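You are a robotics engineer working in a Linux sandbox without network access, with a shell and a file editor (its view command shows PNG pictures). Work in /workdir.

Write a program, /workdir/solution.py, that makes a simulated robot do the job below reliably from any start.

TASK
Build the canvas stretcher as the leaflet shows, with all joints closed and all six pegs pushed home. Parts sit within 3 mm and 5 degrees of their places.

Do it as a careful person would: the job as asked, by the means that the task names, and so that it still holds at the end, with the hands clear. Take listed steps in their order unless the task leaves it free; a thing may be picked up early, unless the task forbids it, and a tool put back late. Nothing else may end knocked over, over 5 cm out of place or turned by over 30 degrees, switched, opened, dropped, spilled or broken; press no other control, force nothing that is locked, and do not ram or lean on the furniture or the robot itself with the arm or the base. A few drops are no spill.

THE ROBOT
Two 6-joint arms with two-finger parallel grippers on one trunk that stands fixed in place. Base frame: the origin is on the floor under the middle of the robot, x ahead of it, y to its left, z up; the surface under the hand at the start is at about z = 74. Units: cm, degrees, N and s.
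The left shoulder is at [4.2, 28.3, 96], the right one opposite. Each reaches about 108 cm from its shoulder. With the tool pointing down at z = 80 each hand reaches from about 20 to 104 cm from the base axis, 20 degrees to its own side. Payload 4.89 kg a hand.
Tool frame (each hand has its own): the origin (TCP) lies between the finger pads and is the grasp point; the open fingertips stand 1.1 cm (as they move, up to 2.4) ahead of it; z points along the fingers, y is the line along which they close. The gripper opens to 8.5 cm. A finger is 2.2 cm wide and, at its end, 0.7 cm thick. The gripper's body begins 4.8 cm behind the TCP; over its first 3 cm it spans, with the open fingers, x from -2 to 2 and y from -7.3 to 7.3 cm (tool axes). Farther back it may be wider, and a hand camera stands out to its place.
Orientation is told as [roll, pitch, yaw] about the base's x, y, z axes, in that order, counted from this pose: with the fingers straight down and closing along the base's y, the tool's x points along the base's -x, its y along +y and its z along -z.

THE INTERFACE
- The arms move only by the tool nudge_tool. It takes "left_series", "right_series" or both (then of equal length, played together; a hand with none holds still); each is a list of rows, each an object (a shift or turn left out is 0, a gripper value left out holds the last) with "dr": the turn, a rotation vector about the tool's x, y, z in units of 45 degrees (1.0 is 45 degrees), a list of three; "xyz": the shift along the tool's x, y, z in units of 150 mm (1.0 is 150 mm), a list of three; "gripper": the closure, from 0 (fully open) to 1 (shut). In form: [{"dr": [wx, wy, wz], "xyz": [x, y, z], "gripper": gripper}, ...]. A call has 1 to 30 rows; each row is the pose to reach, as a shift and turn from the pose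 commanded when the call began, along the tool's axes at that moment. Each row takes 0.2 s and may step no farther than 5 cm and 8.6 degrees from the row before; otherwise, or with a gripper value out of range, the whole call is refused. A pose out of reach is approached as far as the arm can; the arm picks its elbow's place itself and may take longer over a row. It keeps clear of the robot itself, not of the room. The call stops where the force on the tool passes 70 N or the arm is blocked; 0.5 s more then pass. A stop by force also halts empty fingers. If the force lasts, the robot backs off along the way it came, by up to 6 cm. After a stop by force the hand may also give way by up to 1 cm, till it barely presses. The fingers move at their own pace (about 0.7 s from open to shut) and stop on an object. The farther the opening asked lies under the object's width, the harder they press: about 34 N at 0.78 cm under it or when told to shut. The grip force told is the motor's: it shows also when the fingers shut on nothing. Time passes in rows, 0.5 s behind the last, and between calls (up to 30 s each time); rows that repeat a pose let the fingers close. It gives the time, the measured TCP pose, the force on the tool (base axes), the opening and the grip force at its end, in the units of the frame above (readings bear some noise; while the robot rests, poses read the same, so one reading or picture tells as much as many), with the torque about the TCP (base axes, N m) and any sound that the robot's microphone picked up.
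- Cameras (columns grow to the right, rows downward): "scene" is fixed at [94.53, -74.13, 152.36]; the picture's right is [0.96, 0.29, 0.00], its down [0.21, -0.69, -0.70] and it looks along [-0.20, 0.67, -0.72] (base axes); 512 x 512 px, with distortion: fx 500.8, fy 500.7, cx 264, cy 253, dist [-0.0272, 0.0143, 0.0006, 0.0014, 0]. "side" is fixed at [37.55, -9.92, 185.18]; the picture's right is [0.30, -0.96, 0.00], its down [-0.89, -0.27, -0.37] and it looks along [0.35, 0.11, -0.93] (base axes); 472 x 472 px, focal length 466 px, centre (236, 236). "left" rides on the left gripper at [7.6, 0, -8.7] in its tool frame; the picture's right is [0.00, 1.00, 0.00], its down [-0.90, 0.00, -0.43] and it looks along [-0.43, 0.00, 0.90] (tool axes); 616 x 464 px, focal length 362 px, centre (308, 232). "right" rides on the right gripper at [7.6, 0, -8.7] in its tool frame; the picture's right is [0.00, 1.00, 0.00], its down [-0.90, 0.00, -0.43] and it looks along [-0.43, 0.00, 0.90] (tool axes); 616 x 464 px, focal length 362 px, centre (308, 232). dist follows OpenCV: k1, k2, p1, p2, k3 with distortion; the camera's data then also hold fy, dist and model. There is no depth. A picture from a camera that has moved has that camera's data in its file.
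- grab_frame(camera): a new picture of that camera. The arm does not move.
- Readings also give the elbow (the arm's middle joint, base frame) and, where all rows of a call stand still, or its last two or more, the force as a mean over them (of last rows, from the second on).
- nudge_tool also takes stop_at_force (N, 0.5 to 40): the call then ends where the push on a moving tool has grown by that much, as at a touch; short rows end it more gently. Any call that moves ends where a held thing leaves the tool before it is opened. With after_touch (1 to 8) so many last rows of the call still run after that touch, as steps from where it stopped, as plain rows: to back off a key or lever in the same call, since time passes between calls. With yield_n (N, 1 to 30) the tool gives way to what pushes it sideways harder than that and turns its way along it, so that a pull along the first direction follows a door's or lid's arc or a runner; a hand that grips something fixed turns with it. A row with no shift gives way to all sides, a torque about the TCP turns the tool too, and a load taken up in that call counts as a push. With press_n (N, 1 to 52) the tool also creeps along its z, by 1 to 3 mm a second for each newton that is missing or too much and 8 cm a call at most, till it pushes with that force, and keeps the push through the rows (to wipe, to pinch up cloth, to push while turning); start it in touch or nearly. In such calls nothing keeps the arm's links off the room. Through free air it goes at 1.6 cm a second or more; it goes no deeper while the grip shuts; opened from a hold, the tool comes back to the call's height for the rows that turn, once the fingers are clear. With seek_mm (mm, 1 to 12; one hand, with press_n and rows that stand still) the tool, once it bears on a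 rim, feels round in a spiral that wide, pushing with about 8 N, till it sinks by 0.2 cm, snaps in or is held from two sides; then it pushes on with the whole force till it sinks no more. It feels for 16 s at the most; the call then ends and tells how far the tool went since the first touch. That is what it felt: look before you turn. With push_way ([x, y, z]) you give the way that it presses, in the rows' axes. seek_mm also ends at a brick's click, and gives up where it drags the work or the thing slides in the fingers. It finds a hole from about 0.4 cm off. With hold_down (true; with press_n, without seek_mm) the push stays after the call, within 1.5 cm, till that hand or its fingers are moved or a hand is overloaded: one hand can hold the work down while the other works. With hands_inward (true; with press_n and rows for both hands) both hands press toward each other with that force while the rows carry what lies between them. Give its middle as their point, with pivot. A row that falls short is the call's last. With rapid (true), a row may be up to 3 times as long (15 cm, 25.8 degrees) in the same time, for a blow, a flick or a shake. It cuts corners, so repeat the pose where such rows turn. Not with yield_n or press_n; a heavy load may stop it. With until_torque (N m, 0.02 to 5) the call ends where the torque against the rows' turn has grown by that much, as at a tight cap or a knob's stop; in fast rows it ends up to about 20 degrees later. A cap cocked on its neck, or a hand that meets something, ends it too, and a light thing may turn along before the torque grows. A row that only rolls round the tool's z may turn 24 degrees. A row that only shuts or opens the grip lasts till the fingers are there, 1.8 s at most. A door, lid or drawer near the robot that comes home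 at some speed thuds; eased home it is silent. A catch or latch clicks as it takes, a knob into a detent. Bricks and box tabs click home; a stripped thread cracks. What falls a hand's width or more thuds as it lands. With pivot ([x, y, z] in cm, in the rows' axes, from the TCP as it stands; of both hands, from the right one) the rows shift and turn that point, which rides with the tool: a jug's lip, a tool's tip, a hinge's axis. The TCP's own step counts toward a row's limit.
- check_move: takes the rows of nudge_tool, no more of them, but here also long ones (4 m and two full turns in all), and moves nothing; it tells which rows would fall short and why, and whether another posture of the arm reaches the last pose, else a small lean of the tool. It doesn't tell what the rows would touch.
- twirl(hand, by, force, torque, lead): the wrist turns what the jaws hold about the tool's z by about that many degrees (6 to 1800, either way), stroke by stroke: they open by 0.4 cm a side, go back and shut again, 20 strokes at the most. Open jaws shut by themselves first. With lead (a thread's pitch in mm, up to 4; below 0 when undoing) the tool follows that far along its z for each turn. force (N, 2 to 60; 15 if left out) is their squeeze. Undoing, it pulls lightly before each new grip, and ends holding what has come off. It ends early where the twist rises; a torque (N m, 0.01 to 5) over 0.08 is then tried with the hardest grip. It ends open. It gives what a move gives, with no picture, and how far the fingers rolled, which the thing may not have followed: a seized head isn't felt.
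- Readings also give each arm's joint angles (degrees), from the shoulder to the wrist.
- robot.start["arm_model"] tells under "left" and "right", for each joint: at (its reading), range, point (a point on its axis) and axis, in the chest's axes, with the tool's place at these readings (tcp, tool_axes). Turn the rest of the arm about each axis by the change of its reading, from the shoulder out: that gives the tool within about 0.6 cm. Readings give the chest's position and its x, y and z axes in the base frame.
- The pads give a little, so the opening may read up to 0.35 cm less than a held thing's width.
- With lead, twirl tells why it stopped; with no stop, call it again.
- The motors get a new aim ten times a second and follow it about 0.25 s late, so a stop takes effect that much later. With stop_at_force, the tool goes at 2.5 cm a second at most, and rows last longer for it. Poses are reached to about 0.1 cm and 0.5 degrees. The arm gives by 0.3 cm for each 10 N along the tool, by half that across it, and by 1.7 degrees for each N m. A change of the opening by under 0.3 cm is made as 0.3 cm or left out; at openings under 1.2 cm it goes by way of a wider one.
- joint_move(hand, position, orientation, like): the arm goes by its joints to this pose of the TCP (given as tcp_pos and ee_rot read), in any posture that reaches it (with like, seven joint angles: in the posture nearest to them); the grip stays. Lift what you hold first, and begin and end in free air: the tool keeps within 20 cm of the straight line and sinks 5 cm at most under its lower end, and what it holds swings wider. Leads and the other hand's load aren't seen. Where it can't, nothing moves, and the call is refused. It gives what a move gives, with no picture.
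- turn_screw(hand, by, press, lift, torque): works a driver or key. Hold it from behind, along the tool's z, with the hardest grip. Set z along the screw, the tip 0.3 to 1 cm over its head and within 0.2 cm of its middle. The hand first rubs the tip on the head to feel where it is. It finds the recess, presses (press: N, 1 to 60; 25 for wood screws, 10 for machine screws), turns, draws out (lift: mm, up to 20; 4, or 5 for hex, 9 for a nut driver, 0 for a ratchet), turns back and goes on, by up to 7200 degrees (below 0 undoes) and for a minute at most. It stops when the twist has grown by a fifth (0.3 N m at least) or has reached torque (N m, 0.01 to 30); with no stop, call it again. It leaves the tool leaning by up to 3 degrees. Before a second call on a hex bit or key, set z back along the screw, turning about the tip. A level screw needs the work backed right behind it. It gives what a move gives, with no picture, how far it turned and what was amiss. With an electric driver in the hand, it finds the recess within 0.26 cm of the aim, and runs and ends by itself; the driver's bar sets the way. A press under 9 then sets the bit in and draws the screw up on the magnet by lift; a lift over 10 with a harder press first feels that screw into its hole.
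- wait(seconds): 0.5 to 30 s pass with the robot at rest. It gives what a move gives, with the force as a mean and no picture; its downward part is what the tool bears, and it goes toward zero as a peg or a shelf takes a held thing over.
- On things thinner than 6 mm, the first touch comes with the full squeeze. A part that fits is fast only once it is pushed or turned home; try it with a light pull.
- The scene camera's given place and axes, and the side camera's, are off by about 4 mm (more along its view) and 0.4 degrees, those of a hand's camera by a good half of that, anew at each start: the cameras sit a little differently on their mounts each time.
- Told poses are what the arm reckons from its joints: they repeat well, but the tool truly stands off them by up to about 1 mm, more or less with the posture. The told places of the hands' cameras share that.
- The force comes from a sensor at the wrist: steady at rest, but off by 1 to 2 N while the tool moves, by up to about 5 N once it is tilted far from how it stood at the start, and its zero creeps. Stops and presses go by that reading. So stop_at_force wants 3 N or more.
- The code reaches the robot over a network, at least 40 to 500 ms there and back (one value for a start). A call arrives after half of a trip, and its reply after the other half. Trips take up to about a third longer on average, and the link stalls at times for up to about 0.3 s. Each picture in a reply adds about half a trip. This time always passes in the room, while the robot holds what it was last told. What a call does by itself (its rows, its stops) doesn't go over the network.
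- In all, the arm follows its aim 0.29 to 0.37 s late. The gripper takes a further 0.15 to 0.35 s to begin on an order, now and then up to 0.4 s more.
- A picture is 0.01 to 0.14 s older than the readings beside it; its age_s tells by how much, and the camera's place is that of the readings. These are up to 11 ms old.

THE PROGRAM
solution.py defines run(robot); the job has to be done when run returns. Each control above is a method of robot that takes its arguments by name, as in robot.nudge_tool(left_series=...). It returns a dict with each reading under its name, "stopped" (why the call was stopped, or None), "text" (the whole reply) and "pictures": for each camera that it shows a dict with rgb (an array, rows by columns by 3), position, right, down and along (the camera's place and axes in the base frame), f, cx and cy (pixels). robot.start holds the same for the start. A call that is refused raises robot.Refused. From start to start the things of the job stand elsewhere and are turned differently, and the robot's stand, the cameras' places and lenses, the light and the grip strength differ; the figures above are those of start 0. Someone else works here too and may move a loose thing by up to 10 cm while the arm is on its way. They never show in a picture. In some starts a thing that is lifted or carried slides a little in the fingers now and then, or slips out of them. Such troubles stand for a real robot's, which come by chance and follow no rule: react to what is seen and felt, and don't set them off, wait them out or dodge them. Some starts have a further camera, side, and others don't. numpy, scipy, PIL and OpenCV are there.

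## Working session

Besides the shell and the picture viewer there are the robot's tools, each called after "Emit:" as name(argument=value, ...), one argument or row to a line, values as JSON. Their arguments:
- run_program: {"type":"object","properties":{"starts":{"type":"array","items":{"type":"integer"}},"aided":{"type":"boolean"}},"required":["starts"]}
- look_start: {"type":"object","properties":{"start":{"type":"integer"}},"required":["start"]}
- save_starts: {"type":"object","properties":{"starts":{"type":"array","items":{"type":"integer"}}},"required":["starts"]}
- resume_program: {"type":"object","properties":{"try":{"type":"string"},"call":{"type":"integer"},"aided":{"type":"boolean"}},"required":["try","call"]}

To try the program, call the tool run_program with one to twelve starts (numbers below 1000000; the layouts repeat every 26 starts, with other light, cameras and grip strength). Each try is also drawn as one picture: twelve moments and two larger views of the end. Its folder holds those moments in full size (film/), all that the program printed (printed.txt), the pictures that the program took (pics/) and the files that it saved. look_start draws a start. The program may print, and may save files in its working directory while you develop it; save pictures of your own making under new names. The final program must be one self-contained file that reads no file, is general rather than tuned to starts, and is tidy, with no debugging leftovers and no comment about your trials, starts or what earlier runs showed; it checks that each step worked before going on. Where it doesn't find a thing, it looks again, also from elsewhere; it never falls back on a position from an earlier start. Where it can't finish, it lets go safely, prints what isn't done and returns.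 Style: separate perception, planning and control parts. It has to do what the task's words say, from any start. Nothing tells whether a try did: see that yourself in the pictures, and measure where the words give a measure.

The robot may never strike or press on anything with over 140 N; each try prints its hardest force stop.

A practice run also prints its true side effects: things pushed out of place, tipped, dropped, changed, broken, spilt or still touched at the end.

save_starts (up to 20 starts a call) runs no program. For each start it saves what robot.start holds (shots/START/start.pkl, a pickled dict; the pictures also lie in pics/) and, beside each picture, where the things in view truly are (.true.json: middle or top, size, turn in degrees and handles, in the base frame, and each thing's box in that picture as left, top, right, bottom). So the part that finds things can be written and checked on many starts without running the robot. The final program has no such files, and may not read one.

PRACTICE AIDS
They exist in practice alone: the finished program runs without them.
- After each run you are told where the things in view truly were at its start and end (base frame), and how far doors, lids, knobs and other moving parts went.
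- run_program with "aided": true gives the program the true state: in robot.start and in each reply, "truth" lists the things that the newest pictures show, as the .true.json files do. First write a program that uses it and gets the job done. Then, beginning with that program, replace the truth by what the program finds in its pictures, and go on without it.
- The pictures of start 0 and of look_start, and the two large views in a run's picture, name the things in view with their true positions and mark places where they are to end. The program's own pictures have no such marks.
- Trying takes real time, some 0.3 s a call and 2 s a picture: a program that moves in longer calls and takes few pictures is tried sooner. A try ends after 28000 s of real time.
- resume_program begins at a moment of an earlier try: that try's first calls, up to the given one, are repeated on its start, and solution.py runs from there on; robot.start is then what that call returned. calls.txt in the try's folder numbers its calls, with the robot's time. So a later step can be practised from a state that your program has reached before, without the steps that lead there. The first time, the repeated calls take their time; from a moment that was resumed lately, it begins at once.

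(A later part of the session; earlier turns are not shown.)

```bash
cd /workdir; cat src/00*.py src/10_geometry.py src/20_view.py
```

```text
"""Builds the canvas stretcher: two long bars, three short bars, six pegs.

Lengths are in cm, angles in degrees, forces in N. A pose is a 4 x 4 matrix in the base frame.
"""
import contextlib
import functools
import itertools
from collections import namedtuple

import cv2
import numpy as np
from scipy import ndimage
from scipy.spatial import ConvexHull
from scipy.spatial.transform import Rotation


# ======================================================================================
# Geometry and the sizes of things
# ======================================================================================

UP = np.array([0.0, 0.0, 1.0])
TOOL_DOWN = np.diag([-1.0, 1.0, -1.0])

TABLE_Z = 74.0
BOARD_LENGTH, BOARD_WIDTH, BOARD_THICK = 88.0, 32.0, 0.9
BAR_WIDTH, BAR_THICK = 3.4, 1.8
BOARD_Z = TABLE_Z + BOARD_THICK
BAR_Z, RACK_Z, RACK_OFFSET = BOARD_Z + BAR_THICK / 2, BOARD_Z + 1.7, 37.0
MORTISE_PITCH = 13.3
SHOULDER, TENON_HOLE, TENON_TIP = 8.6, 10.3, 11.75
PEG_LENGTH, PEG_HEAD, PEG_RADIUS, SHANK_RADIUS = 2.8, 1.2, 0.7, 0.39


def unit(v):
    v = np.asarray(v, float)
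    return v / np.maximum(np.linalg.norm(v, axis=-1, keepdims=True), 1e-12)


def turn(axis, degrees):
    return Rotation.from_rotvec(unit(axis) * np.radians(degrees)).as_matrix()


def make_pose(place=(0, 0, 0), axes=None):
    pose = np.eye(4)
    pose[:3, 3] = place
    if axes is not None:
        pose[:3, :3] = axes
    return pose


def flat_pose(x, y, z, yaw=0.0):
    return make_pose((x, y, z), turn(UP, yaw))


def inverse(pose):
    return make_pose(-pose[:3, :3].T @ pose[:3, 3], pose[:3, :3].T)


def carry(pose, points):
    return np.asarray(points, float) @ pose[:3, :3].T + pose[:3, 3]


def shifted(pose, by):
    """The pose moved by a vector given in the base frame."""
    return make_pose(by) @ pose


def from_twist(twist):
    return make_pose(twist[:3], Rotation.from_rotvec(twist[3:], degrees=True).as_matrix())


def to_twist(pose):
    return np.r_[pose[:3, 3], Rotation.from_matrix(pose[:3, :3]).as_rotvec(degrees=True)]


def difference(a, b):
    """Distance and angle between two poses."""
    twist = to_twist(inverse(a) @ b)
    return np.linalg.norm(twist[:3]), np.linalg.norm(twist[3:])


def heading(v):
    return np.degrees(np.arctan2(v[1], v[0]))


def level(yaw):
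    return np.array([np.cos(np.radians(yaw)), np.sin(np.radians(yaw)), 0.0])


def wrap(degrees, period=360.0):
    return (degrees + period / 2) % period - period / 2


def slope(v):
    """Angle between a unit vector and straight up."""
    return np.degrees(np.arccos(np.clip(v[2], -1, 1)))


def circle(radius, height, count):
    angle = (np.arange(count) + 0.5) * 2 * np.pi / count
    return np.c_[radius * np.cos(angle), radius * np.sin(angle), np.full(count, height)]


class Shape:
    """A rigid body made of boxes (centre, half sizes), with round holes (x, y, z, radius)."""

    def __init__(self, name, boxes, holes=(), spacing=0.5):
        self.name = name
        self.boxes = [(np.array(c, float), np.array(h, float)) for c, h in boxes]
        self.holes = np.array(holes, float).reshape(-1, 4)
        self.corners = np.array([c + h * s for c, h in self.boxes
                                 for s in itertools.product((-1, 1), repeat=3)])
        self.edges = self._edge_samples(spacing)

    def _edge_samples(self, spacing):
        """Points on the box edges, each with its direction and its two faces' normals."""
        rows, eye = [], np.eye(3)
        for centre, half in self.boxes:
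            for a, b, c in ((0, 1, 2), (1, 2, 0), (2, 0, 1)):
                reach = half[a] - 0.35
                if reach <= 0:
                    continue
                steps = np.linspace(-reach, reach, min(int(2 * reach / spacing) + 1, 60))
                for sb, sc in itertools.product((-1, 1), repeat=2):
                    corner = centre + sb * half[b] * eye[b] + sc * half[c] * eye[c]
                    rows += [(corner + s * eye[a], eye[a], sb * eye[b], sc * eye[c]) for s in steps]
        return np.array(rows)

    def distance(self, local):
        """Signed distance of points given in the shape's own frame."""
        best = np.full(local.shape[:-1], np.inf)
        for centre, half in self.boxes:
            q = np.abs(local - centre) - half
            best = np.minimum(best, np.linalg.norm(np.maximum(q, 0), axis=-1) + np.minimum(q.max(-1), 0))
        return best

    def ray_entry(self, origin, rays):
        """How many ray lengths lie before the shape is met (inf for a miss), in its own frame."""
        best = np.full(len(rays), np.inf)
        scale = 1 / np.where(np.abs(rays) < 1e-9, 1e-9, rays)
        for centre, half in self.boxes:
            a, b = (centre - half - origin) * scale, (centre + half - origin) * scale
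            near, far = np.minimum(a, b).max(1), np.maximum(a, b).min(1)
            best = np.minimum(best, np.where((near < far) & (far > 0), near, np.inf))
        return best


LONG = Shape("long bar", [((0, 0, 0), (15.0, BAR_WIDTH / 2, BAR_THICK / 2))],
             [(k * MORTISE_PITCH, 0, BAR_THICK / 2, 0.41) for k in (-1, 0, 1)])
SHORT = Shape("short bar",
              [((0, 0, 0), (SHOULDER, BAR_WIDTH / 2, BAR_THICK / 2))]
              + [((k * (SHOULDER + TENON_TIP) / 2, 0, 0), ((TENON_TIP - SHOULDER) / 2, 1.2, 0.3)) for k in (-1, 1)],
              [(k * TENON_HOLE, 0, 0.3, 0.42) for k in (-1, 1)])
RACK = Shape("peg rack", [((0, 0, -0.85), (8.0, 4.5, 0.85))],
             [(6.0 * i, 2.5 * j, 0, 0.45) for i in (-1, 0, 1) for j in (-1, 1)])
BOARD = Shape("board", [((0, 0, -BOARD_THICK / 2), (BOARD_WIDTH / 2, BOARD_LENGTH / 2, BOARD_THICK / 2))])
PEG = Shape("peg", [((0, 0, PEG_LENGTH - PEG_HEAD / 2), (PEG_RADIUS, PEG_RADIUS, PEG_HEAD / 2)),
                    ((0, 0, 0.8), (SHANK_RADIUS, SHANK_RADIUS, 0.8))])


class Thing:
    """A shape at a pose. A bar's x runs along it; a peg's z runs from its tip to its head."""

    def __init__(self, shape, pose):
        self.shape, self.pose = shape, pose

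    @property
    def middle(self):
        return carry(self.pose, (0, 0, PEG_LENGTH / 2) if self.shape is PEG else (0, 0, 0))

    @property
    def head(self):
        return carry(self.pose, (0, 0, PEG_LENGTH - PEG_HEAD / 2))

    @property
    def holes(self):
        return carry(self.pose, self.shape.holes[:, :3])

    def distance(self, points):
        return self.shape.distance(carry(inverse(self.pose), points))

    def ray_entry(self, origin, rays):
        return self.shape.ray_entry(carry(inverse(self.pose), origin), rays @ self.pose[:3, :3])


def top_at(point, things):
    """The height of the uppermost surface at a place."""
    origin = np.array([point[0], point[1], TABLE_Z + 20])
    return origin[2] - min([20.0] + [thing.ray_entry(origin, -UP[None])[0] for thing in things])


def peg_pose(head, axis):
    """A peg with the middle of its head at a place and its axis, from tip to head, as given."""
    side = unit(np.cross(UP if abs(axis[2]) < 0.9 else (0, 1, 0), axis))
    return make_pose(head - (PEG_LENGTH - PEG_HEAD / 2) * np.asarray(axis), np.c_[side, np.cross(axis, side), axis])


def tip_reach(opening):
    """How far the fingertips stand ahead of the TCP."""
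    return float(np.interp(opening, (0, 1.3, 2.3, 3.4, 4.7, 5.9, 7.2, 8.5),
                           (2.43, 2.45, 2.41, 2.33, 2.15, 1.92, 1.57, 1.1)))


def finger_boxes(opening):
    """One finger as (x half width, y from, y to, z from, z to): pad, its back, knuckle, links."""
    inner, tip = opening / 2, tip_reach(opening)
    outer = 6.3 + 0.15 * opening
    return [(1.1, inner, inner + 0.75, tip - 3.8, tip),
            (0.8, inner + 0.75, inner + 1.3, tip - 3.8, tip - 0.6),
            (1.9, inner, inner + 1.5, tip - 5.4, tip - 3.7),
            (1.4, inner + 1.3, inner + 3.2, tip - 5.9, tip - 4.3),
            (1.9, 0.6 * inner, (inner + 3.2 + outer) / 2, -7.5, tip - 5.9),
            (1.9, 0.0, outer, -10.0, min(tip - 7.4, -5.0))]


# ======================================================================================
# Perception: pictures, and models fitted to their edges
# ======================================================================================

def white_balance(rgb):
    """Channel gains that make the bright, nearly grey parts of a picture (table, wall) grey."""
    pixels = cv2.blur(rgb.astype(np.float32), (5, 5)).reshape(-1, 3) + 1
    usable = pixels[pixels.max(1) < 252] if (pixels.max(1) < 252).any() else pixels
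    grey = np.median(usable[usable[:, 1] >= np.percentile(usable[:, 1], 65)], axis=0)
    return (grey[1] / grey).astype(np.float32)


def told_camera_pose(picture):
    left, _, right = np.linalg.svd(np.c_[picture["right"], picture["down"], picture["along"]])
    return make_pose(picture["position"], left @ right)


class View:
    """One picture with its camera. A hand camera comes with its Mount, tool pose and opening."""

    def __init__(self, picture, gains, mount=None, tool=None, opening=None):
        self.rgb = picture["rgb"].astype(np.float32) * gains
        self.told = told_camera_pose(picture) if mount is None else tool @ mount.told
        self.mount, self.tool = mount, tool
        self.focal = np.array([picture["f"], picture.get("fy") or picture["f"]], float)
        self.centre = np.array([picture["cx"], picture["cy"]], float) - 0.5
        self.dist = None if picture.get("dist") is None else np.array(picture["dist"], float)
        self.size = np.array(self.rgb.shape[1::-1])
        red, green, blue = np.moveaxis(self.rgb, 2, 0)
        soft = np.log(cv2.GaussianBlur(self.rgb, (0, 0), 0.7) + 4)
        redness, yellowness = soft[..., 0] - soft[..., 1], soft[..., 1] - soft[..., 2]
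        ruddy = redness - 0.5 * np.maximum(yellowness, 0)
        self.channels = {"warm": red - blue, "light": np.ascontiguousarray(green), "ruddy": 100 * ruddy}
        self.wood = (soft[..., 0] > np.log(30)) & (yellowness > 0.17) & (redness > 0.05) & (redness < 0.8 * yellowness)
        self.brown = (soft[..., 0] > np.log(20)) & (ruddy > 0.09) & ~self.wood
        self.open = np.ones(self.rgb.shape[:2], np.uint8)
        if mount is not None:
            self._mask_fingers(opening)

    @property
    def pose(self):
        return self.told if self.mount is None else self.told @ self.mount.correction

    def _mask_fingers(self, opening):
        for half, y0, y1, z0, z1 in finger_boxes(opening):
            for side in (-1, 1):
                corners = np.array(list(itertools.product((-half, half), (side * y0, side * y1), (z0, z1))))
                pixels = np.clip(self.project(carry(self.tool, corners)), -3000, 3000).astype(np.int32)
                cv2.fillConvexPoly(self.open, cv2.convexHull(pixels), 0)
        margin = 7 if self.mount.calibrated else 25
        self.open = cv2.erode(self.open, np.ones((margin, margin), np.uint8))

    def project(self, points, pose=None):
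        pose = self.pose if pose is None else pose
        local = (np.asarray(points, float) - pose[:3, 3]) @ pose[:3, :3]
        flat = local[..., :2] / np.maximum(local[..., 2:], 0.5)
        if self.dist is not None:
            k1, k2, p1, p2, k3 = self.dist
            x, y = np.moveaxis(np.clip(flat, -1.2, 1.2), -1, 0)
            r2 = x * x + y * y
            gain = 1 + r2 * (k1 + r2 * (k2 + r2 * k3))
            flat = np.stack([x * gain + 2 * p1 * x * y + p2 * (r2 + 2 * x * x),
                             y * gain + 2 * p2 * x * y + p1 * (r2 + 2 * y * y)], -1)
        return flat * self.focal + self.centre

    def rays(self, pixels):
        """Directions through pixels, scaled to unit depth."""
        flat = (np.asarray(pixels, float).reshape(-1, 2) - self.centre) / self.focal
        if self.dist is not None:
            flat = cv2.undistortPoints(flat[:, None], np.eye(3), self.dist)[:, 0]
        return np.c_[flat, np.ones(len(flat))] @ self.pose[:3, :3].T

    def on_plane(self, pixels, height):
        rays, origin = self.rays(pixels), self.pose[:3, 3]
        return origin + rays * ((height - origin[2]) / np.minimum(rays[:, 2], -1e-3))[:, None]

    def depth(self, points):
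        return (np.asarray(points, float) - self.pose[:3, 3]) @ self.pose[:3, 2]

    def sample(self, image, pixels, border=cv2.BORDER_REPLICATE):
        pixels = np.asarray(pixels, np.float32)
        grid = pixels if pixels.ndim == 3 else pixels.reshape(-1, 1, 2)
        if grid.size == 0:
            return np.zeros(pixels.shape[:-1], np.float32)
        values = cv2.remap(image.astype(np.float32, copy=False), grid, None, cv2.INTER_LINEAR, borderMode=border)
        return values.reshape(pixels.shape[:-1] + image.shape[2:])

    def shows(self, pixels):
        """Which pixels are inside the picture and not covered by the fingers."""
        index = np.round(np.clip(pixels, -1, self.size)).astype(int)
        inside = np.all((index >= 1) & (index < self.size - 1), axis=-1)
        index = np.clip(index, 0, self.size - 1)
        return inside & (self.open[index[..., 1], index[..., 0]] > 0)

    def unhidden(self, points, things):
        """Which points are in sight, with none of the things in front of them."""
        origin = self.pose[:3, 3]
        seen = self.shows(self.project(points)) & (self.depth(points) > 2)
        limit = 1 - 0.1 / np.linalg.norm(points - origin, axis=1)
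        for thing in things:
            seen &= thing.ray_entry(origin, points - origin) > limit
        return seen


class Mount:
    """Where a hand camera sits: as the robot tells it, and the measured correction to that."""

    def __init__(self, told):
        self.told = told
        self.correction = np.eye(4)
        self.calibrated = False


def image_normals(view, points, tangents, outwards):
    """Pixels of edge points and the unit normals there that point off the body."""
    pixels = view.project(points)
    along = unit(view.project(points + 0.05 * tangents) - pixels)
    normals = np.c_[along[:, 1], -along[:, 0]]
    sign = np.sum(normals * (view.project(points + 0.05 * outwards) - pixels), axis=1)
    return pixels, normals * np.where(sign < 0, -1, 1)[:, None]


def box_outline(view, thing, others, sharp=False):
    """A bar's outline where no wood lies beside it, or the rim of the rack's top.

    `sharp` leaves out the shaded lower edges and the bevelled tips of tenons.
    """
    points, tangents, first, second = np.moveaxis(thing.shape.edges, 1, 0)
    axes, origin = thing.pose[:3, :3], view.pose[:3, 3]
    sight = unit(carry(inverse(thing.pose), origin) - points)
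    a, b = np.sum(sight * first, 1), np.sum(sight * second, 1)
    keep = (points[:, 2] > -1e-6) if thing.shape is RACK else (a > 0) != (b > 0)
    if sharp and thing.shape is not RACK:
        keep &= (np.maximum(first @ axes[2], second @ axes[2]) > 0.5) & (np.abs(tangents @ axes[2]) < 0.7)
        keep &= (np.abs(points[:, 0]) < TENON_TIP - 0.3) | (thing.shape is LONG)
    outwards = np.where((a > 0)[:, None], first * np.abs(b)[:, None] + second * a[:, None],
                        second * np.abs(a)[:, None] + first * b[:, None])
    if thing.shape is RACK:
        outwards = (first + second) * (1, 1, 0)
    points, world = points[keep], carry(thing.pose, points[keep])
    pixels, normals = image_normals(view, world, tangents[keep] @ axes.T, unit(outwards[keep]) @ axes.T)
    keep = view.unhidden(world, [thing] + others)
    if thing.shape is not RACK:
        for offset in (1.5, 4.0):
            rays = view.rays(pixels + offset * normals)
            for other in [thing] + [o for o in others if o.shape is not RACK]:
                keep &= np.isinf(other.ray_entry(origin, rays))
    return points[keep], pixels[keep], normals[keep]


def hole_outline(view, thing, others):
    """The rims of a thing's holes, with normals that point into the hole."""
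    ring = circle(1.0, 0.0, 12)
    points = np.concatenate([hole[:3] + hole[3] * ring for hole in thing.shape.holes])
    radial = np.tile(ring, (len(thing.shape.holes), 1)) @ thing.pose[:3, :3].T
    world = carry(thing.pose, points)
    pixels, normals = image_normals(view, world, np.cross(thing.pose[:3, 2], radial), -radial)
    keep = view.unhidden(world, [thing] + others)
    return points[keep], pixels[keep], normals[keep]


PEG_HEAD_RINGS = np.r_[circle(0.5, PEG_LENGTH, 48), circle(PEG_RADIUS, PEG_LENGTH - 0.15, 48),
                       circle(PEG_RADIUS, PEG_LENGTH - PEG_HEAD, 48)]
PEG_SHANK_RINGS = np.r_[circle(SHANK_RADIUS, PEG_LENGTH - PEG_HEAD, 48), circle(SHANK_RADIUS, 0.3, 48),
                        circle(0.24, 0.0, 48)]


def peg_hulls(view, pose):
    """The convex outlines of head and shank, each as (model points, pixels), counterclockwise."""
    hulls = []
    for rings in (PEG_HEAD_RINGS, PEG_SHANK_RINGS):
        pixels = view.project(carry(pose, rings))
        order = ConvexHull(pixels, qhull_options="QJ").vertices
        hulls.append((rings[order], pixels[order]))
    return hulls


def peg_outline(view, thing, others):
    """A peg's outline: those of head and shank, less what lies within the other."""
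    hulls, rows = peg_hulls(view, thing.pose), []
    for (model, pixels), (_, neighbour) in zip(hulls, hulls[::-1]):
        model, pixels = np.r_[model, model[:1]], np.r_[pixels, pixels[:1]]
        arc = np.r_[0, np.cumsum(np.linalg.norm(np.diff(pixels, axis=0), axis=1))]
        at = (np.arange(28) + 0.5) * arc[-1] / 28
        index = np.clip(np.searchsorted(arc, at) - 1, 0, len(arc) - 2)
        share = ((at - arc[index]) / np.maximum(arc[index + 1] - arc[index], 1e-9))[:, None]
        points = model[index] * (1 - share) + model[index + 1] * share
        along = unit(pixels[index + 1] - pixels[index])
        normals = np.c_[along[:, 1], -along[:, 0]]
        at = view.project(carry(thing.pose, points))
        clear = np.array([cv2.pointPolygonTest(neighbour.astype(np.float32), tuple(p), True) < -1.0
                          for p in at + 1.5 * normals])
        clear &= view.unhidden(carry(thing.pose, points), others)
        rows.append((points[clear], at[clear], normals[clear]))
    return tuple(np.concatenate(column) for column in zip(*rows))


def find_edges(view, channel, pixels, normals, radius, least):
    """Along each normal, the place where the channel falls most steeply, and whether it is clear."""
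    steps = np.arange(-np.ceil(radius) - 2, np.ceil(radius) + 2.01, 0.5)
    lines = pixels[:, None] + steps[None, :, None] * normals[:, None]
    side = normals[:, None, ::-1] * (0.8, -0.8)
    profile = sum(view.sample(view.channels[channel], lines + k * side) for k in (-1, 0, 1)) / 3
    fall = -2 * ndimage.gaussian_filter1d(profile, 1.6, axis=1, order=1, mode="nearest")
    usable = view.shows(lines) & (np.abs(steps) <= radius)
    peaks = usable & (fall >= np.roll(fall, 1, 1)) & (fall > np.roll(fall, -1, 1)) & (fall > least)
    best = np.argmax(np.where(peaks, fall * (1 - 0.5 * (steps / radius) ** 2), -1), axis=1)
    best = np.clip(best, 1, len(steps) - 2)
    rows = np.arange(len(pixels))
    before, at, after = (fall[rows, best + k] for k in (-1, 0, 1))
    offset = steps[best] + 0.25 * (before - after) / np.minimum(before - 2 * at + after, -1e-6)
    found = pixels + np.clip(offset, -radius - 1, radius + 1)[:, None] * normals
    return found, peaks[rows, best] & view.shows(found + 2 * normals) & view.shows(found - 2 * normals)


def match_edges(view, thing, others, reach):
    """Pairs model edge points with picture edges within `reach` cm.

    Returns model points, normals, matched pixels, weights, and how many points were tried.
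    """
    scale = view.focal[0] / max(view.depth(thing.middle), 8.0)
    radius = float(np.clip(reach * scale, 1.5, 40))
    if thing.shape is PEG:
        sets = [(peg_outline(view, thing, others), "ruddy", radius, 1.5, 1.0)]
    else:
        channel = "light" if thing.shape is RACK else "warm"
        sets = [(box_outline(view, thing, others, reach <= 0.4), channel, radius, 4.0, 0.5 if thing.shape is RACK else 1.0)]
        if reach <= 0.4 and scale > 6:
            sets.append((hole_outline(view, thing, others), "light", min(radius, 0.3 * scale), 6.0, 1.5))
    rows, tried = [(np.zeros((0, 3)), np.zeros((0, 2)), np.zeros((0, 2)), np.zeros(0))], 0
    for (points, pixels, normals), channel, within, least, weight in sets:
        if len(points):
            found, good = find_edges(view, channel, pixels, normals, within, least)
            rows.append((points[good], normals[good], found[good], np.full(good.sum(), weight)))
            tried += len(points)
    return (*(np.concatenate(column) for column in zip(*rows)), tried)


def robust_solve(residuals, weights, values, spread, floor, rounds=4):
    """Gauss-Newton with Cauchy weights and a zero-mean prior of the given spread on the values."""
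    values = values.copy()
    for _ in range(rounds):
        base = residuals(values)
        slopes = np.stack([(residuals(values + 1e-3 * e) - base) / 1e-3 for e in np.eye(len(values))], 1)
        scale = max(1.5 * np.median(np.abs(base)), floor)
        weight = weights / (1 + (base / (1.5 * scale)) ** 2) / (3 * scale) ** 2
        normal = slopes.T @ (weight[:, None] * slopes) + np.diag(1 / spread ** 2)
        values -= np.linalg.solve(normal, slopes.T @ (weight * base) + values / spread ** 2)
    return values


ON_LEVEL = np.array([3.0, 3.0, 0.003, 0.01, 0.01, 20.0])
ANY_POSE = np.array([3.0, 3.0, 1.0, 15.0, 5.0, 20.0])
COARSE, FINE = (1.5, 0.8, 0.4, 0.2, 0.1), (0.4, 0.2, 0.1)


def fit_thing(thing, views, others=(), spread=ON_LEVEL, reaches=FINE):
    """Fits a thing's pose to its edges in the views.

    `spread` tells how freely it may shift along and turn about its own axes. Returns the fitted
    Thing, the share of its visible edge points that lie on picture edges, and their number.
    """
    start, twist = thing.pose, np.zeros(6)
    others = [o for o in others if o is not thing]
    hits = tried = 0
    for reach in reaches:
        current = Thing(thing.shape, start @ from_twist(twist))
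        matches = [(view, match_edges(view, current, others, reach)) for view in views]
        tried = sum(match[4] for _, match in matches)
        weights = np.concatenate([match[3] for _, match in matches])
        if len(weights) < 6:
            return current, 0.0, 0

        def residuals(values):
            pose = start @ from_twist(values)
            return np.concatenate([np.sum((view.project(carry(pose, points)) - found) * normals, axis=1)
                                   for view, (points, normals, found, _, _) in matches])

        twist = robust_solve(residuals, weights, twist, np.asarray(spread, float), 0.25)
        hits = int(np.sum(np.abs(residuals(twist)) < 1.0))
    return Thing(thing.shape, start @ from_twist(twist)), hits / max(tried, 1), hits


def calibrate_mount(mount, views, target, others):
    """Finds a hand camera's true place from views of one still thing under different wrist turns.

    Returns the refitted thing and the middle view's share of edge points that fit.
    """
    start, values = target.pose, np.zeros(12)
    spread = np.r_[[0.2] * 3, [0.3] * 3, (2.0, 2.0, 0.05, 0.05, 0.05, 10.0) if target.shape is RACK else ANY_POSE]
    others = [o for o in others if o is not target]
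    shares = [0.0]
    for reach in (1.2, 0.8, 0.6, 0.4, 0.2, 0.1, 0.1):
        mount.correction = from_twist(values[:6])
        target = Thing(target.shape, start @ from_twist(values[6:]))
        matches = [(view, match_edges(view, target, others, reach)) for view in views]
        matches = [(view, match) for view, match in matches if match[4] >= 20]
        if len(matches) < 3 or sum(len(match[3]) for _, match in matches) < 60:
            return target, 0.0

        def errors(v):
            correction, pose = from_twist(v[:6]), start @ from_twist(v[6:])
            return [np.sum((view.project(carry(pose, points), view.told @ correction) - found) * normals, axis=1)
                    for view, (points, normals, found, _, _) in matches]

        weights = np.concatenate([match[3] for _, match in matches])
        values = robust_solve(lambda v: np.concatenate(errors(v)), weights, values, spread, 0.3)
        shares = [np.sum(np.abs(e) < 1.5) / match[4] for e, (_, match) in zip(errors(values), matches)]
    mount.correction = from_twist(values[:6])
    return Thing(target.shape, start @ from_twist(values[6:])), float(np.median(shares))
```

```bash
cd /workdir; cat src/25_search.py src/30_scene.py
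```

```text
# ======================================================================================
# Perception: searching the pictures for rack, bars and pegs
# ======================================================================================

class Plan:
    """A level grid of cells, for maps made from pictures."""

    def __init__(self, frame, x_range, y_range, cell):
        self.frame, self.cell = frame, cell
        x, y = np.meshgrid(np.arange(*x_range, cell), np.arange(*y_range, cell))
        self.points = carry(frame, np.stack([x, y, np.zeros_like(x)], -1))

    def draw(self, view, image, height):
        """The image as it lies on a level plane, and which cells the view shows."""
        points = self.points * (1, 1, 0) + height * UP
        pixels = view.project(points)
        return view.sample(image, pixels), view.shows(pixels) & (view.depth(points) > 5)

    def stencil(self, radius, yaw):
        """The cells round a middle one, in the axes of a thing turned by yaw against the grid."""
        steps = np.arange(-int(radius / self.cell), int(radius / self.cell) + 1) * self.cell
        x, y = np.meshgrid(steps, steps)
        return np.stack([x, y, np.zeros_like(x)], -1) @ turn(UP, yaw)

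    def pose_at(self, index, height, yaw):
        x, y, _ = self.points.reshape(-1, 3)[index]
        return flat_pose(x, y, height, heading(self.frame[:3, 0]) + yaw)


def correlate(image, kernel):
    return cv2.filter2D(image.astype(np.float32), -1, kernel.astype(np.float32), borderType=cv2.BORDER_CONSTANT)


def find_rack(view):
    """The best match in a view for a light plate with six holes on a dark ground, and its score."""
    plan = Plan(np.eye(4), (0, 115), (-105, 105), 0.45)
    light, shown = plan.draw(view, np.log(view.channels["light"] + 8), RACK_Z)
    best = (-1.0, None)
    for yaw in range(0, 180, 6):
        x, y, _ = np.moveaxis(plan.stencil(11.5, yaw), -1, 0)
        outside = np.maximum(np.abs(x) - 8.0, np.abs(y) - 4.5)
        to_hole = np.min([np.hypot(x - hole[0], y - hole[1]) for hole in RACK.holes], axis=0)
        plate, holes = (outside < -0.4) & (to_hole > 1.0), to_hole < 0.45
        ground = (outside > 0.9) & (outside < 2.2)
        mean = correlate(light, plate / plate.sum())
        spread = np.sqrt(np.maximum(correlate(light ** 2, plate / plate.sum()) - mean ** 2, 0))
        score = np.minimum(mean - correlate(light, ground / ground.sum()),
                           1.5 * (mean - correlate(light, holes / holes.sum()))) - 2 * spread
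        score[correlate(shown, plate / plate.sum()) < 0.97] = -1
        index = int(np.argmax(score))
        if score.flat[index] > best[0]:
            best = (float(score.flat[index]), Thing(RACK, plan.pose_at(index, RACK_Z, yaw)))
    return best


def track_rack(rack, views, others):
    """The rack fitted anew, searched for nearby if it is no longer where it was."""
    views = sorted(views, key=lambda view: np.linalg.norm(view.pose[:3, 3] - rack.middle))[:3]
    fits = [fit_thing(rack, views, others, reaches=COARSE)]
    for score, found in map(find_rack, views) if fits[0][1] < 0.5 else ():
        if score > 0.15 and np.linalg.norm(found.middle - rack.middle) < 15:
            fits.append(fit_thing(Thing(RACK, facing(found, rack.pose[:3, 0])), views, reaches=COARSE))
    best, share, _ = max(fits, key=lambda fit: fit[1])
    return laid_flat(best, RACK_Z) if share > 0.3 else rack


def toward_board(rack, view):
    """The rack's pose with its y pointing along the dark board."""
    def darkness(pose):
        pixels = view.project(carry(pose, [(x, y, -1.7) for x in range(-12, 13, 2) for y in range(9, 20)]))
        shown = view.shows(pixels)
        return -np.median(view.sample(view.channels["light"], pixels[shown])) if shown.any() else -255.0
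    return max((rack.pose, rack.pose @ flat_pose(0, 0, 0, 180)), key=darkness)


def vote(plan, views, masks, height, blind=None):
    """For each cell, the share of the views showing it whose mask is set there, and their number."""
    total, count = np.zeros(plan.points.shape[:2]), np.zeros(plan.points.shape[:2])
    for i, (view, mask) in enumerate(zip(views, masks)):
        values, shown = plan.draw(view, mask, height)
        if blind is not None:
            shown &= plan.draw(view, blind[i], height)[0] < 0.5
        total += values * shown
        count += shown
    return total / np.maximum(count, 1), count


def dark_spots(view):
    """How much darker each pixel is than the wood round it."""
    light = np.log(view.channels["light"] + 8)
    return np.clip(cv2.morphologyEx(light, cv2.MORPH_BLACKHAT, np.ones((13, 13), np.uint8)), 0, 0.7)


def find_bars(views, board):
    """Rough places of the two long and three short bars, each with a score near 1 for a clear find."""
    plan = Plan(board.pose, (-36, 36), (-64, 64), 0.3)
    top = BOARD_Z + BAR_THICK - 0.2
    share, count = vote(plan, views, [v.wood for v in views], top, [v.brown for v in views])
    wood = np.where(count > 0, np.clip(4 * share - 2.6, -1, 1), 0)
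    dark, _ = vote(plan, views, [dark_spots(v) for v in views], top)
    allowed = board.distance(plan.points) < 9.0
    bars = []
    for shape, number in ((LONG, 2), (SHORT, 3)):
        kernels = []
        for yaw in range(0, 180, 3):
            cells = plan.stencil(16.5, yaw)
            away = shape.distance(cells)
            inside, border = away < -0.1, (away > 0.3) & (away < 1.1)
            holes = np.min([np.linalg.norm(cells[..., :2] - h[:2], axis=-1) for h in shape.holes], axis=0) < 0.4
            kernels.append((yaw, inside / inside.sum(), border / border.sum(), holes / holes.sum()))
        for _ in range(number):
            best = (-np.inf, None)
            for yaw, inside, border, holes in kernels:
                score = (correlate(wood, inside) - 0.5 * correlate(wood > 0, border)
                         + 0.4 * correlate(dark * (wood != 0), holes))
                index = int(np.argmax(np.where(allowed, score, -np.inf)))
                if score.flat[index] > best[0]:
                    best = (float(score.flat[index]), Thing(shape, plan.pose_at(index, BAR_Z, yaw)))
            bars.append(best)
            wood[best[1].distance(plan.points * (1, 1, 0) + BAR_Z * UP) < 0.25] = 0
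    return bars


def laid_flat(bar, height):
    return Thing(bar.shape, flat_pose(*bar.middle[:2], height, heading(bar.pose[:3, 0])))


def fit_bar(bar, views, others, reaches):
    """Fits a bar as lying flat on the board, unless the pictures show it raised, sunk or tilted."""
    flat = fit_thing(laid_flat(bar, BAR_Z), views, others, ON_LEVEL, reaches)
    if flat[1] > 0.9:
        return flat
    starts = [bar.pose] + [laid_flat(bar, BAR_Z - 0.3).pose @ make_pose(axes=turn((1, 0, 0), roll)) for roll in (-20, 20)]
    free = max((fit_thing(Thing(bar.shape, start), views, others, ANY_POSE, reaches) for start in starts),
               key=lambda fit: fit[1])
    twist = to_twist(inverse(laid_flat(free[0], BAR_Z).pose) @ free[0].pose)
    askew = abs(twist[2]) > 0.3 or abs(twist[3]) > 8 or abs(twist[4]) > 1.5
    return free if askew and free[1] > flat[1] + 0.1 else flat


PEG_SLICES = [PEG_HEAD_RINGS[::4], np.r_[circle(SHANK_RADIUS, 1.6, 8), circle(SHANK_RADIUS, 0.9, 8)],
              np.r_[circle(SHANK_RADIUS, 0.9, 8), circle(SHANK_RADIUS, 0.3, 8), circle(0.24, 0.0, 8)]]


class Patch:
    """The part of a view round one peg-coloured spot."""

    def __init__(self, view, point, solids, pegs):
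        self.view = view
        half = int(3.4 * view.focal[0] / view.depth(point))
        self.corner = np.round(view.project(point)).astype(int) - half
        pixels = np.stack(np.meshgrid(*[np.arange(2 * half + 1)] * 2), -1) + self.corner
        self.usable = view.shows(pixels)
        self.behind = np.full(self.usable.shape, np.inf)
        for thing in solids:
            if thing.distance(point) < 6:
                entry = thing.ray_entry(view.pose[:3, 3], view.rays(pixels))
                self.behind = np.minimum(self.behind, entry.reshape(self.usable.shape))
        for peg in pegs:
            if np.linalg.norm(peg.middle - point) < 9:
                self.usable &= ~ndimage.binary_dilation(self.render(peg.pose), iterations=2)
        labels, _ = ndimage.label((view.sample(view.brown, pixels) > 0.5) & self.usable)
        near = labels[np.linalg.norm(pixels - self.corner - half, axis=-1) < 0.25 * half]
        self.spot = np.isin(labels, near[near > 0])

    def render(self, pose):
        picture = np.zeros(self.usable.shape, bool)
        for rings in PEG_SLICES:
            points, layer = carry(pose, rings), np.zeros(self.usable.shape, np.uint8)
            pixels = np.clip(16 * (self.view.project(points) - self.corner), -1e5, 1e5).astype(np.int32)
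            cv2.fillConvexPoly(layer, cv2.convexHull(pixels), 1, shift=4)
            picture |= (layer > 0) & (self.behind > self.view.depth(points.mean(0)) - 0.35)
        return picture & self.usable

    def compare(self, pose):
        """The overlap of a peg at this pose with the spot, and the level shift that centres it."""
        picture = self.render(pose)
        if not picture.any():
            return 0.0, np.zeros(3)
        middles = [np.argwhere(mask).mean(0)[::-1] + self.corner for mask in (self.spot, picture)]
        seen, drawn = self.view.on_plane(middles, carry(pose, (0, 0, 2.0))[2])
        return (picture & self.spot).sum() / (picture | self.spot).sum(), seen - drawn


def peg_guesses(point, solids):
    """The ways a peg may rest near a place: on its tip, on its head, on its side, or in a hole."""
    floors = {round(top_at(point + 0.9 * level(yaw), solids), 1) for yaw in range(0, 360, 60)}
    for floor in floors:
        place = point * (1, 1, 0) + floor * UP
        yield peg_pose(place + (PEG_LENGTH - PEG_HEAD / 2) * UP, UP)
        yield peg_pose(place + PEG_HEAD / 2 * UP, -UP)
        for yaw in range(0, 360, 20):
            yield peg_pose(place + PEG_RADIUS * UP + 0.4 * level(yaw), level(yaw))
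    for hole in (hole for thing in solids if thing.shape in (RACK, LONG) for hole in thing.holes):
        if np.linalg.norm((hole - point)[:2]) < 1.2:
            for proud in (0.0, 0.5, 1.0):
                yield peg_pose(hole + (proud + PEG_HEAD / 2) * UP, UP)


def match_peg(point, views, solids, pegs):
    """The resting peg that best matches the peg-coloured spot at a point, and its overlap."""
    views = [v for v in views if v.unhidden(point[None], solids)[0]]
    patches = [Patch(v, point, solids, pegs) for v in sorted(views, key=lambda v: v.depth(point))[:4]]
    patches = [patch for patch in patches if patch.spot.sum() > 12]
    best = (0.0, None)
    for pose in peg_guesses(point, solids) if patches else ():
        for _ in range(2):
            pose = shifted(pose, np.median([patch.compare(pose)[1] for patch in patches], axis=0))
        overlap = float(np.mean([patch.compare(pose)[0] for patch in patches]))
        if overlap > best[0]:
            best = (overlap, Thing(PEG, pose))
    return best


def fit_peg(peg, views, others):
    """Fits a peg as it was guessed to rest, unless two or more pictures show it leaning."""
    lying = abs(peg.pose[2, 2]) < 0.5
    spread = (2.0, 0.003, 2.0, 0.01, 20.0, 0.01) if lying else (2.0, 2.0, 0.003, 0.01, 0.01, 0.01)
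    resting = fit_thing(peg, views, others, spread, (0.3, 0.15, 0.1))
    if len(views) < 2 or resting[1] > 0.85:
        return resting
    free = fit_thing(resting[0], views, others, (1.0, 1.0, 1.0, 20.0, 20.0, 0.01), (0.4, 0.3, 0.15, 0.1))
    return free if free[1] > resting[1] + 0.1 else resting


def fit_held_peg(peg, view):
    """Fits a peg between the finger pads, where it can only have shifted and turned along them."""
    axis, closing = peg.pose[:3, 2], view.tool[:3, 1]
    side = unit(np.cross(closing, axis))
    start = Thing(PEG, make_pose(peg.pose[:3, 3], np.c_[side, np.cross(axis, side), axis]))
    return fit_thing(start, [view], (), (0.3, 0.05, 0.05, 0.3, 3.0, 0.01), (0.4, 0.2, 0.1))[0]


def find_pegs(views, board, solids):
    """Up to six pegs, from the places where the views agree on peg colour."""
    plan = Plan(board.pose, (-30, 32), (-64, 60), 0.25)
    seeds = []
    for height in np.arange(TABLE_Z + 0.6, RACK_Z + 2.5, 0.55):
        share, count = vote(plan, views, [v.brown for v in views], height)
        strength = cv2.GaussianBlur(share * count / (count + 0.5), (0, 0), 1.8)
        for row, column in np.argwhere((strength == ndimage.maximum_filter(strength, 7)) & (strength > 0.3)):
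            seeds.append((strength[row, column], plan.points[row, column] * (1, 1, 0) + height * UP))
    found, tried = [], []
    for _, seed in sorted(seeds, key=lambda seed: -seed[0]):
        pegs = [peg for _, peg in found]
        if len(tried) < 14 and all(np.linalg.norm((seed - place)[:2]) > 1.2 for place in tried):
            tried.append(seed)
            overlap, peg = match_peg(seed, views, solids, pegs)
            if overlap > 0.45 and all(np.linalg.norm(peg.middle - other.middle) > 1.0 for other in pegs):
                found.append((overlap, peg))
    return sorted(found, key=lambda pair: -pair[0])[:6]


# ======================================================================================
# Perception: what is known of the scene, and how far the work has come
# ======================================================================================

class Scene:
    """The things as last seen.

    The site is the frame at the middle of the rack's inner face: x runs along that face,
    y along the board. The stretcher is built there, with the rack as its backstop.
    """

    def __init__(self, rack):
        self.rack, self.bars, self.pegs = rack, [], []

    @property
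    def site(self):
        return flat_pose(*self.rack.middle[:2], 0, heading(self.rack.pose[:3, 0])) @ flat_pose(0, 4.5, 0)

    @property
    def board(self):
        return Thing(BOARD, self.site @ flat_pose(0, RACK_OFFSET - 4.5, BOARD_Z))

    def on_site(self, points):
        return carry(inverse(self.site), points)

    def solids(self, *without):
        return [t for t in [self.rack] + self.bars if t not in without]

    def things(self, *without):
        return [t for t in [self.rack] + self.bars + self.pegs if t not in without]

    def peg_in(self, hole):
        """The peg that stands in a hole, if any."""
        for peg in self.pegs:
            tip = peg.pose[:3, 3] - hole
            if np.hypot(tip[0], tip[1]) < 0.6 and -2.2 < tip[2] < -0.2 and slope(peg.pose[:3, 2]) < 15:
                return peg
        return None

    def centre_shorts(self):
        """A nearly closed frame hides the ends of the short bars; they lie midway between the long ones."""
        one, other = (bar for bar in self.bars if bar.shape is LONG)
        x, y, _ = carry(inverse(one.pose), other.middle)
        if abs(x) < 1.0 and abs(abs(y) - 2 * TENON_HOLE) < 0.8 and abs(one.pose[:3, 0] @ other.pose[:3, 0]) > 0.998:
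            for bar in self.bars:
                along = bar.pose[:3, 0]
                off = ((one.middle + other.middle) / 2 - bar.middle) @ along
                if bar.shape is SHORT and abs(along @ one.pose[:3, 1]) > 0.99 and abs(off) < 4:
                    bar.pose = shifted(bar.pose, off * along)

    def agrees_with(self, view):
        """Whether the wood and peg colours in a view lie where the known things should be."""
        step = 4
        pixels = np.stack(np.meshgrid(*(np.arange(2, size - 2, step) for size in view.size)), -1)
        origin, rays = view.pose[:3, 3], view.rays(pixels)
        spots = self.on_site(view.on_plane(pixels, BAR_Z)).reshape(*pixels.shape[:2], 3)
        depth = view.depth(view.on_plane(pixels, BAR_Z)).reshape(pixels.shape[:2])
        watched = (view.shows(pixels) & (np.abs(spots[..., 0]) < 19) & (np.abs(spots[..., 1] - 32) < 50)
                   & (depth < 45))
        if not watched.any():
            return True
        area = (step * depth / view.focal[0]) ** 2
        slack = int(np.ceil(0.5 / np.sqrt(np.median(area[watched]))))
        things = self.things()
        entries = np.array([thing.ray_entry(origin, rays) for thing in things]).reshape(-1, *depth.shape)
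        front = np.where(np.isfinite(entries.min(0)), entries.argmin(0), -1)
        for mask, group, limit in ((view.wood, self.bars, 5.0), (view.brown, self.pegs, 0.6)):
            seen = mask[pixels[..., 1], pixels[..., 0]] & watched
            expected = np.isin(front, [things.index(thing) for thing in group])
            extra = seen & ~ndimage.binary_dilation(expected, np.ones((3, 3)), slack)
            lacking = watched & ~ndimage.binary_dilation(seen, np.ones((3, 3)), slack) & expected
            for wrong, most in ((extra, limit), (lacking, 2 * limit)):
                labels, count = ndimage.label(wrong)
                if count and ndimage.sum(area, labels, range(1, count + 1)).max() > most:
                    return False
        return True


def is_flat(bar):
    return abs(bar.middle[2] - BAR_Z) < 0.1 and slope(bar.pose[:3, 2]) < 2


def facing(bar, direction):
    """A bar's pose, turned end for end if need be so that its x has the sense of a direction."""
    return bar.pose if bar.pose[:3, 0] @ direction >= 0 else bar.pose @ flat_pose(0, 0, 0, 180)


def near_pose(bar, pose, distance, degrees):
    apart, turned = difference(facing(bar, pose[:3, 0]), pose)
    return is_flat(bar) and apart < distance and turned < degrees


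class Progress:
    """Which long bar is the first, which short bars are in it, and where the second one is.

    `frame` is the first long bar's pose with its y toward the short bars. A slot is -1, 0 or 1
    and counts the mortises along that frame's x.
    """

    def __init__(self, scene):
        self.scene = scene
        options = [(bar, bar.pose @ flat_pose(0, 0, 0, yaw)) for bar in scene.bars if bar.shape is LONG for yaw in (0, 180)]
        self.first, self.frame = min(options, key=lambda option: self._rank(*option))
        self.shorts = self._joined(self.first, self.frame)
        self.second = next(bar for bar, _ in options if bar is not self.first)
        self.loose_shorts = [bar for bar in scene.bars if bar.shape is SHORT and bar not in self.shorts.values()]

    def _joined(self, bar, frame):
        joined = {}
        for short in self.scene.bars if is_flat(bar) else ():
            if short.shape is SHORT and is_flat(short):
                pose = inverse(frame) @ facing(short, frame[:3, 1])
                x, y, _ = carry(pose, (-TENON_HOLE, 0, 0))
                slot = int(np.round(x / MORTISE_PITCH))
                if (abs(slot) <= 1 and abs(x - slot * MORTISE_PITCH) < 0.4 and -0.8 < y < 2.5
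                        and abs(heading(pose[:3, 0]) - 90) < 8):
                    joined[slot] = short
        return joined

    def _rank(self, bar, frame):
        pegs = sum(self.scene.peg_in(hole) is not None for hole in bar.holes)
        x, y, _ = self.scene.on_site(bar.middle)
        turned = 1 - frame[:3, 1] @ self.scene.site[:3, 1]
        return -len(self._joined(bar, frame)), pegs == 0, np.hypot(0.3 * x, y) + 4 * turned

    def slot_pose(self, slot, gap=0.0):
        """A short bar in a slot, its x toward the first long bar, its shoulder `gap` short of it."""
        return self.frame @ flat_pose(slot * MORTISE_PITCH, TENON_HOLE + gap, 0, -90)

    def gap(self, slot):
        return carry(inverse(self.frame), self.shorts[slot].middle)[1] - TENON_HOLE

    def tips(self):
        """Where the free tenon tips are, across and along, against their places in a true frame."""
        tips = [carry(inverse(self.frame) @ facing(self.shorts[slot], self.frame[:3, 1]), (TENON_TIP, 0, 0))
                for slot in (-1, 0, 1)]
        return np.array(tips)[:, :2] - [(slot * MORTISE_PITCH, TENON_HOLE + TENON_TIP) for slot in (-1, 0, 1)]

    def second_holes(self):
        """Where the second long bar's holes are, across and along, against a true frame's."""
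        holes = carry(inverse(self.frame) @ facing(self.second, self.frame[:3, 0]), LONG.holes[:, :3])
        return holes[:, :2] - [(slot * MORTISE_PITCH, 2 * TENON_HOLE) for slot in (-1, 0, 1)]

    def second_within(self, across, along):
        off = np.abs(self.second_holes()).max(0)
        return len(self.shorts) == 3 and is_flat(self.second) and off[0] < across and off[1] < along

    def peg_holes(self):
        """The six holes in the leaflet's order, each as (name, bar, place)."""
        return [((side, slot), bar, carry(facing(bar, self.frame[:3, 0]), LONG.holes[slot + 1, :3]))
                for side, bar in (("first", self.first), ("second", self.second)) for slot in (0, -1, 1)]
```

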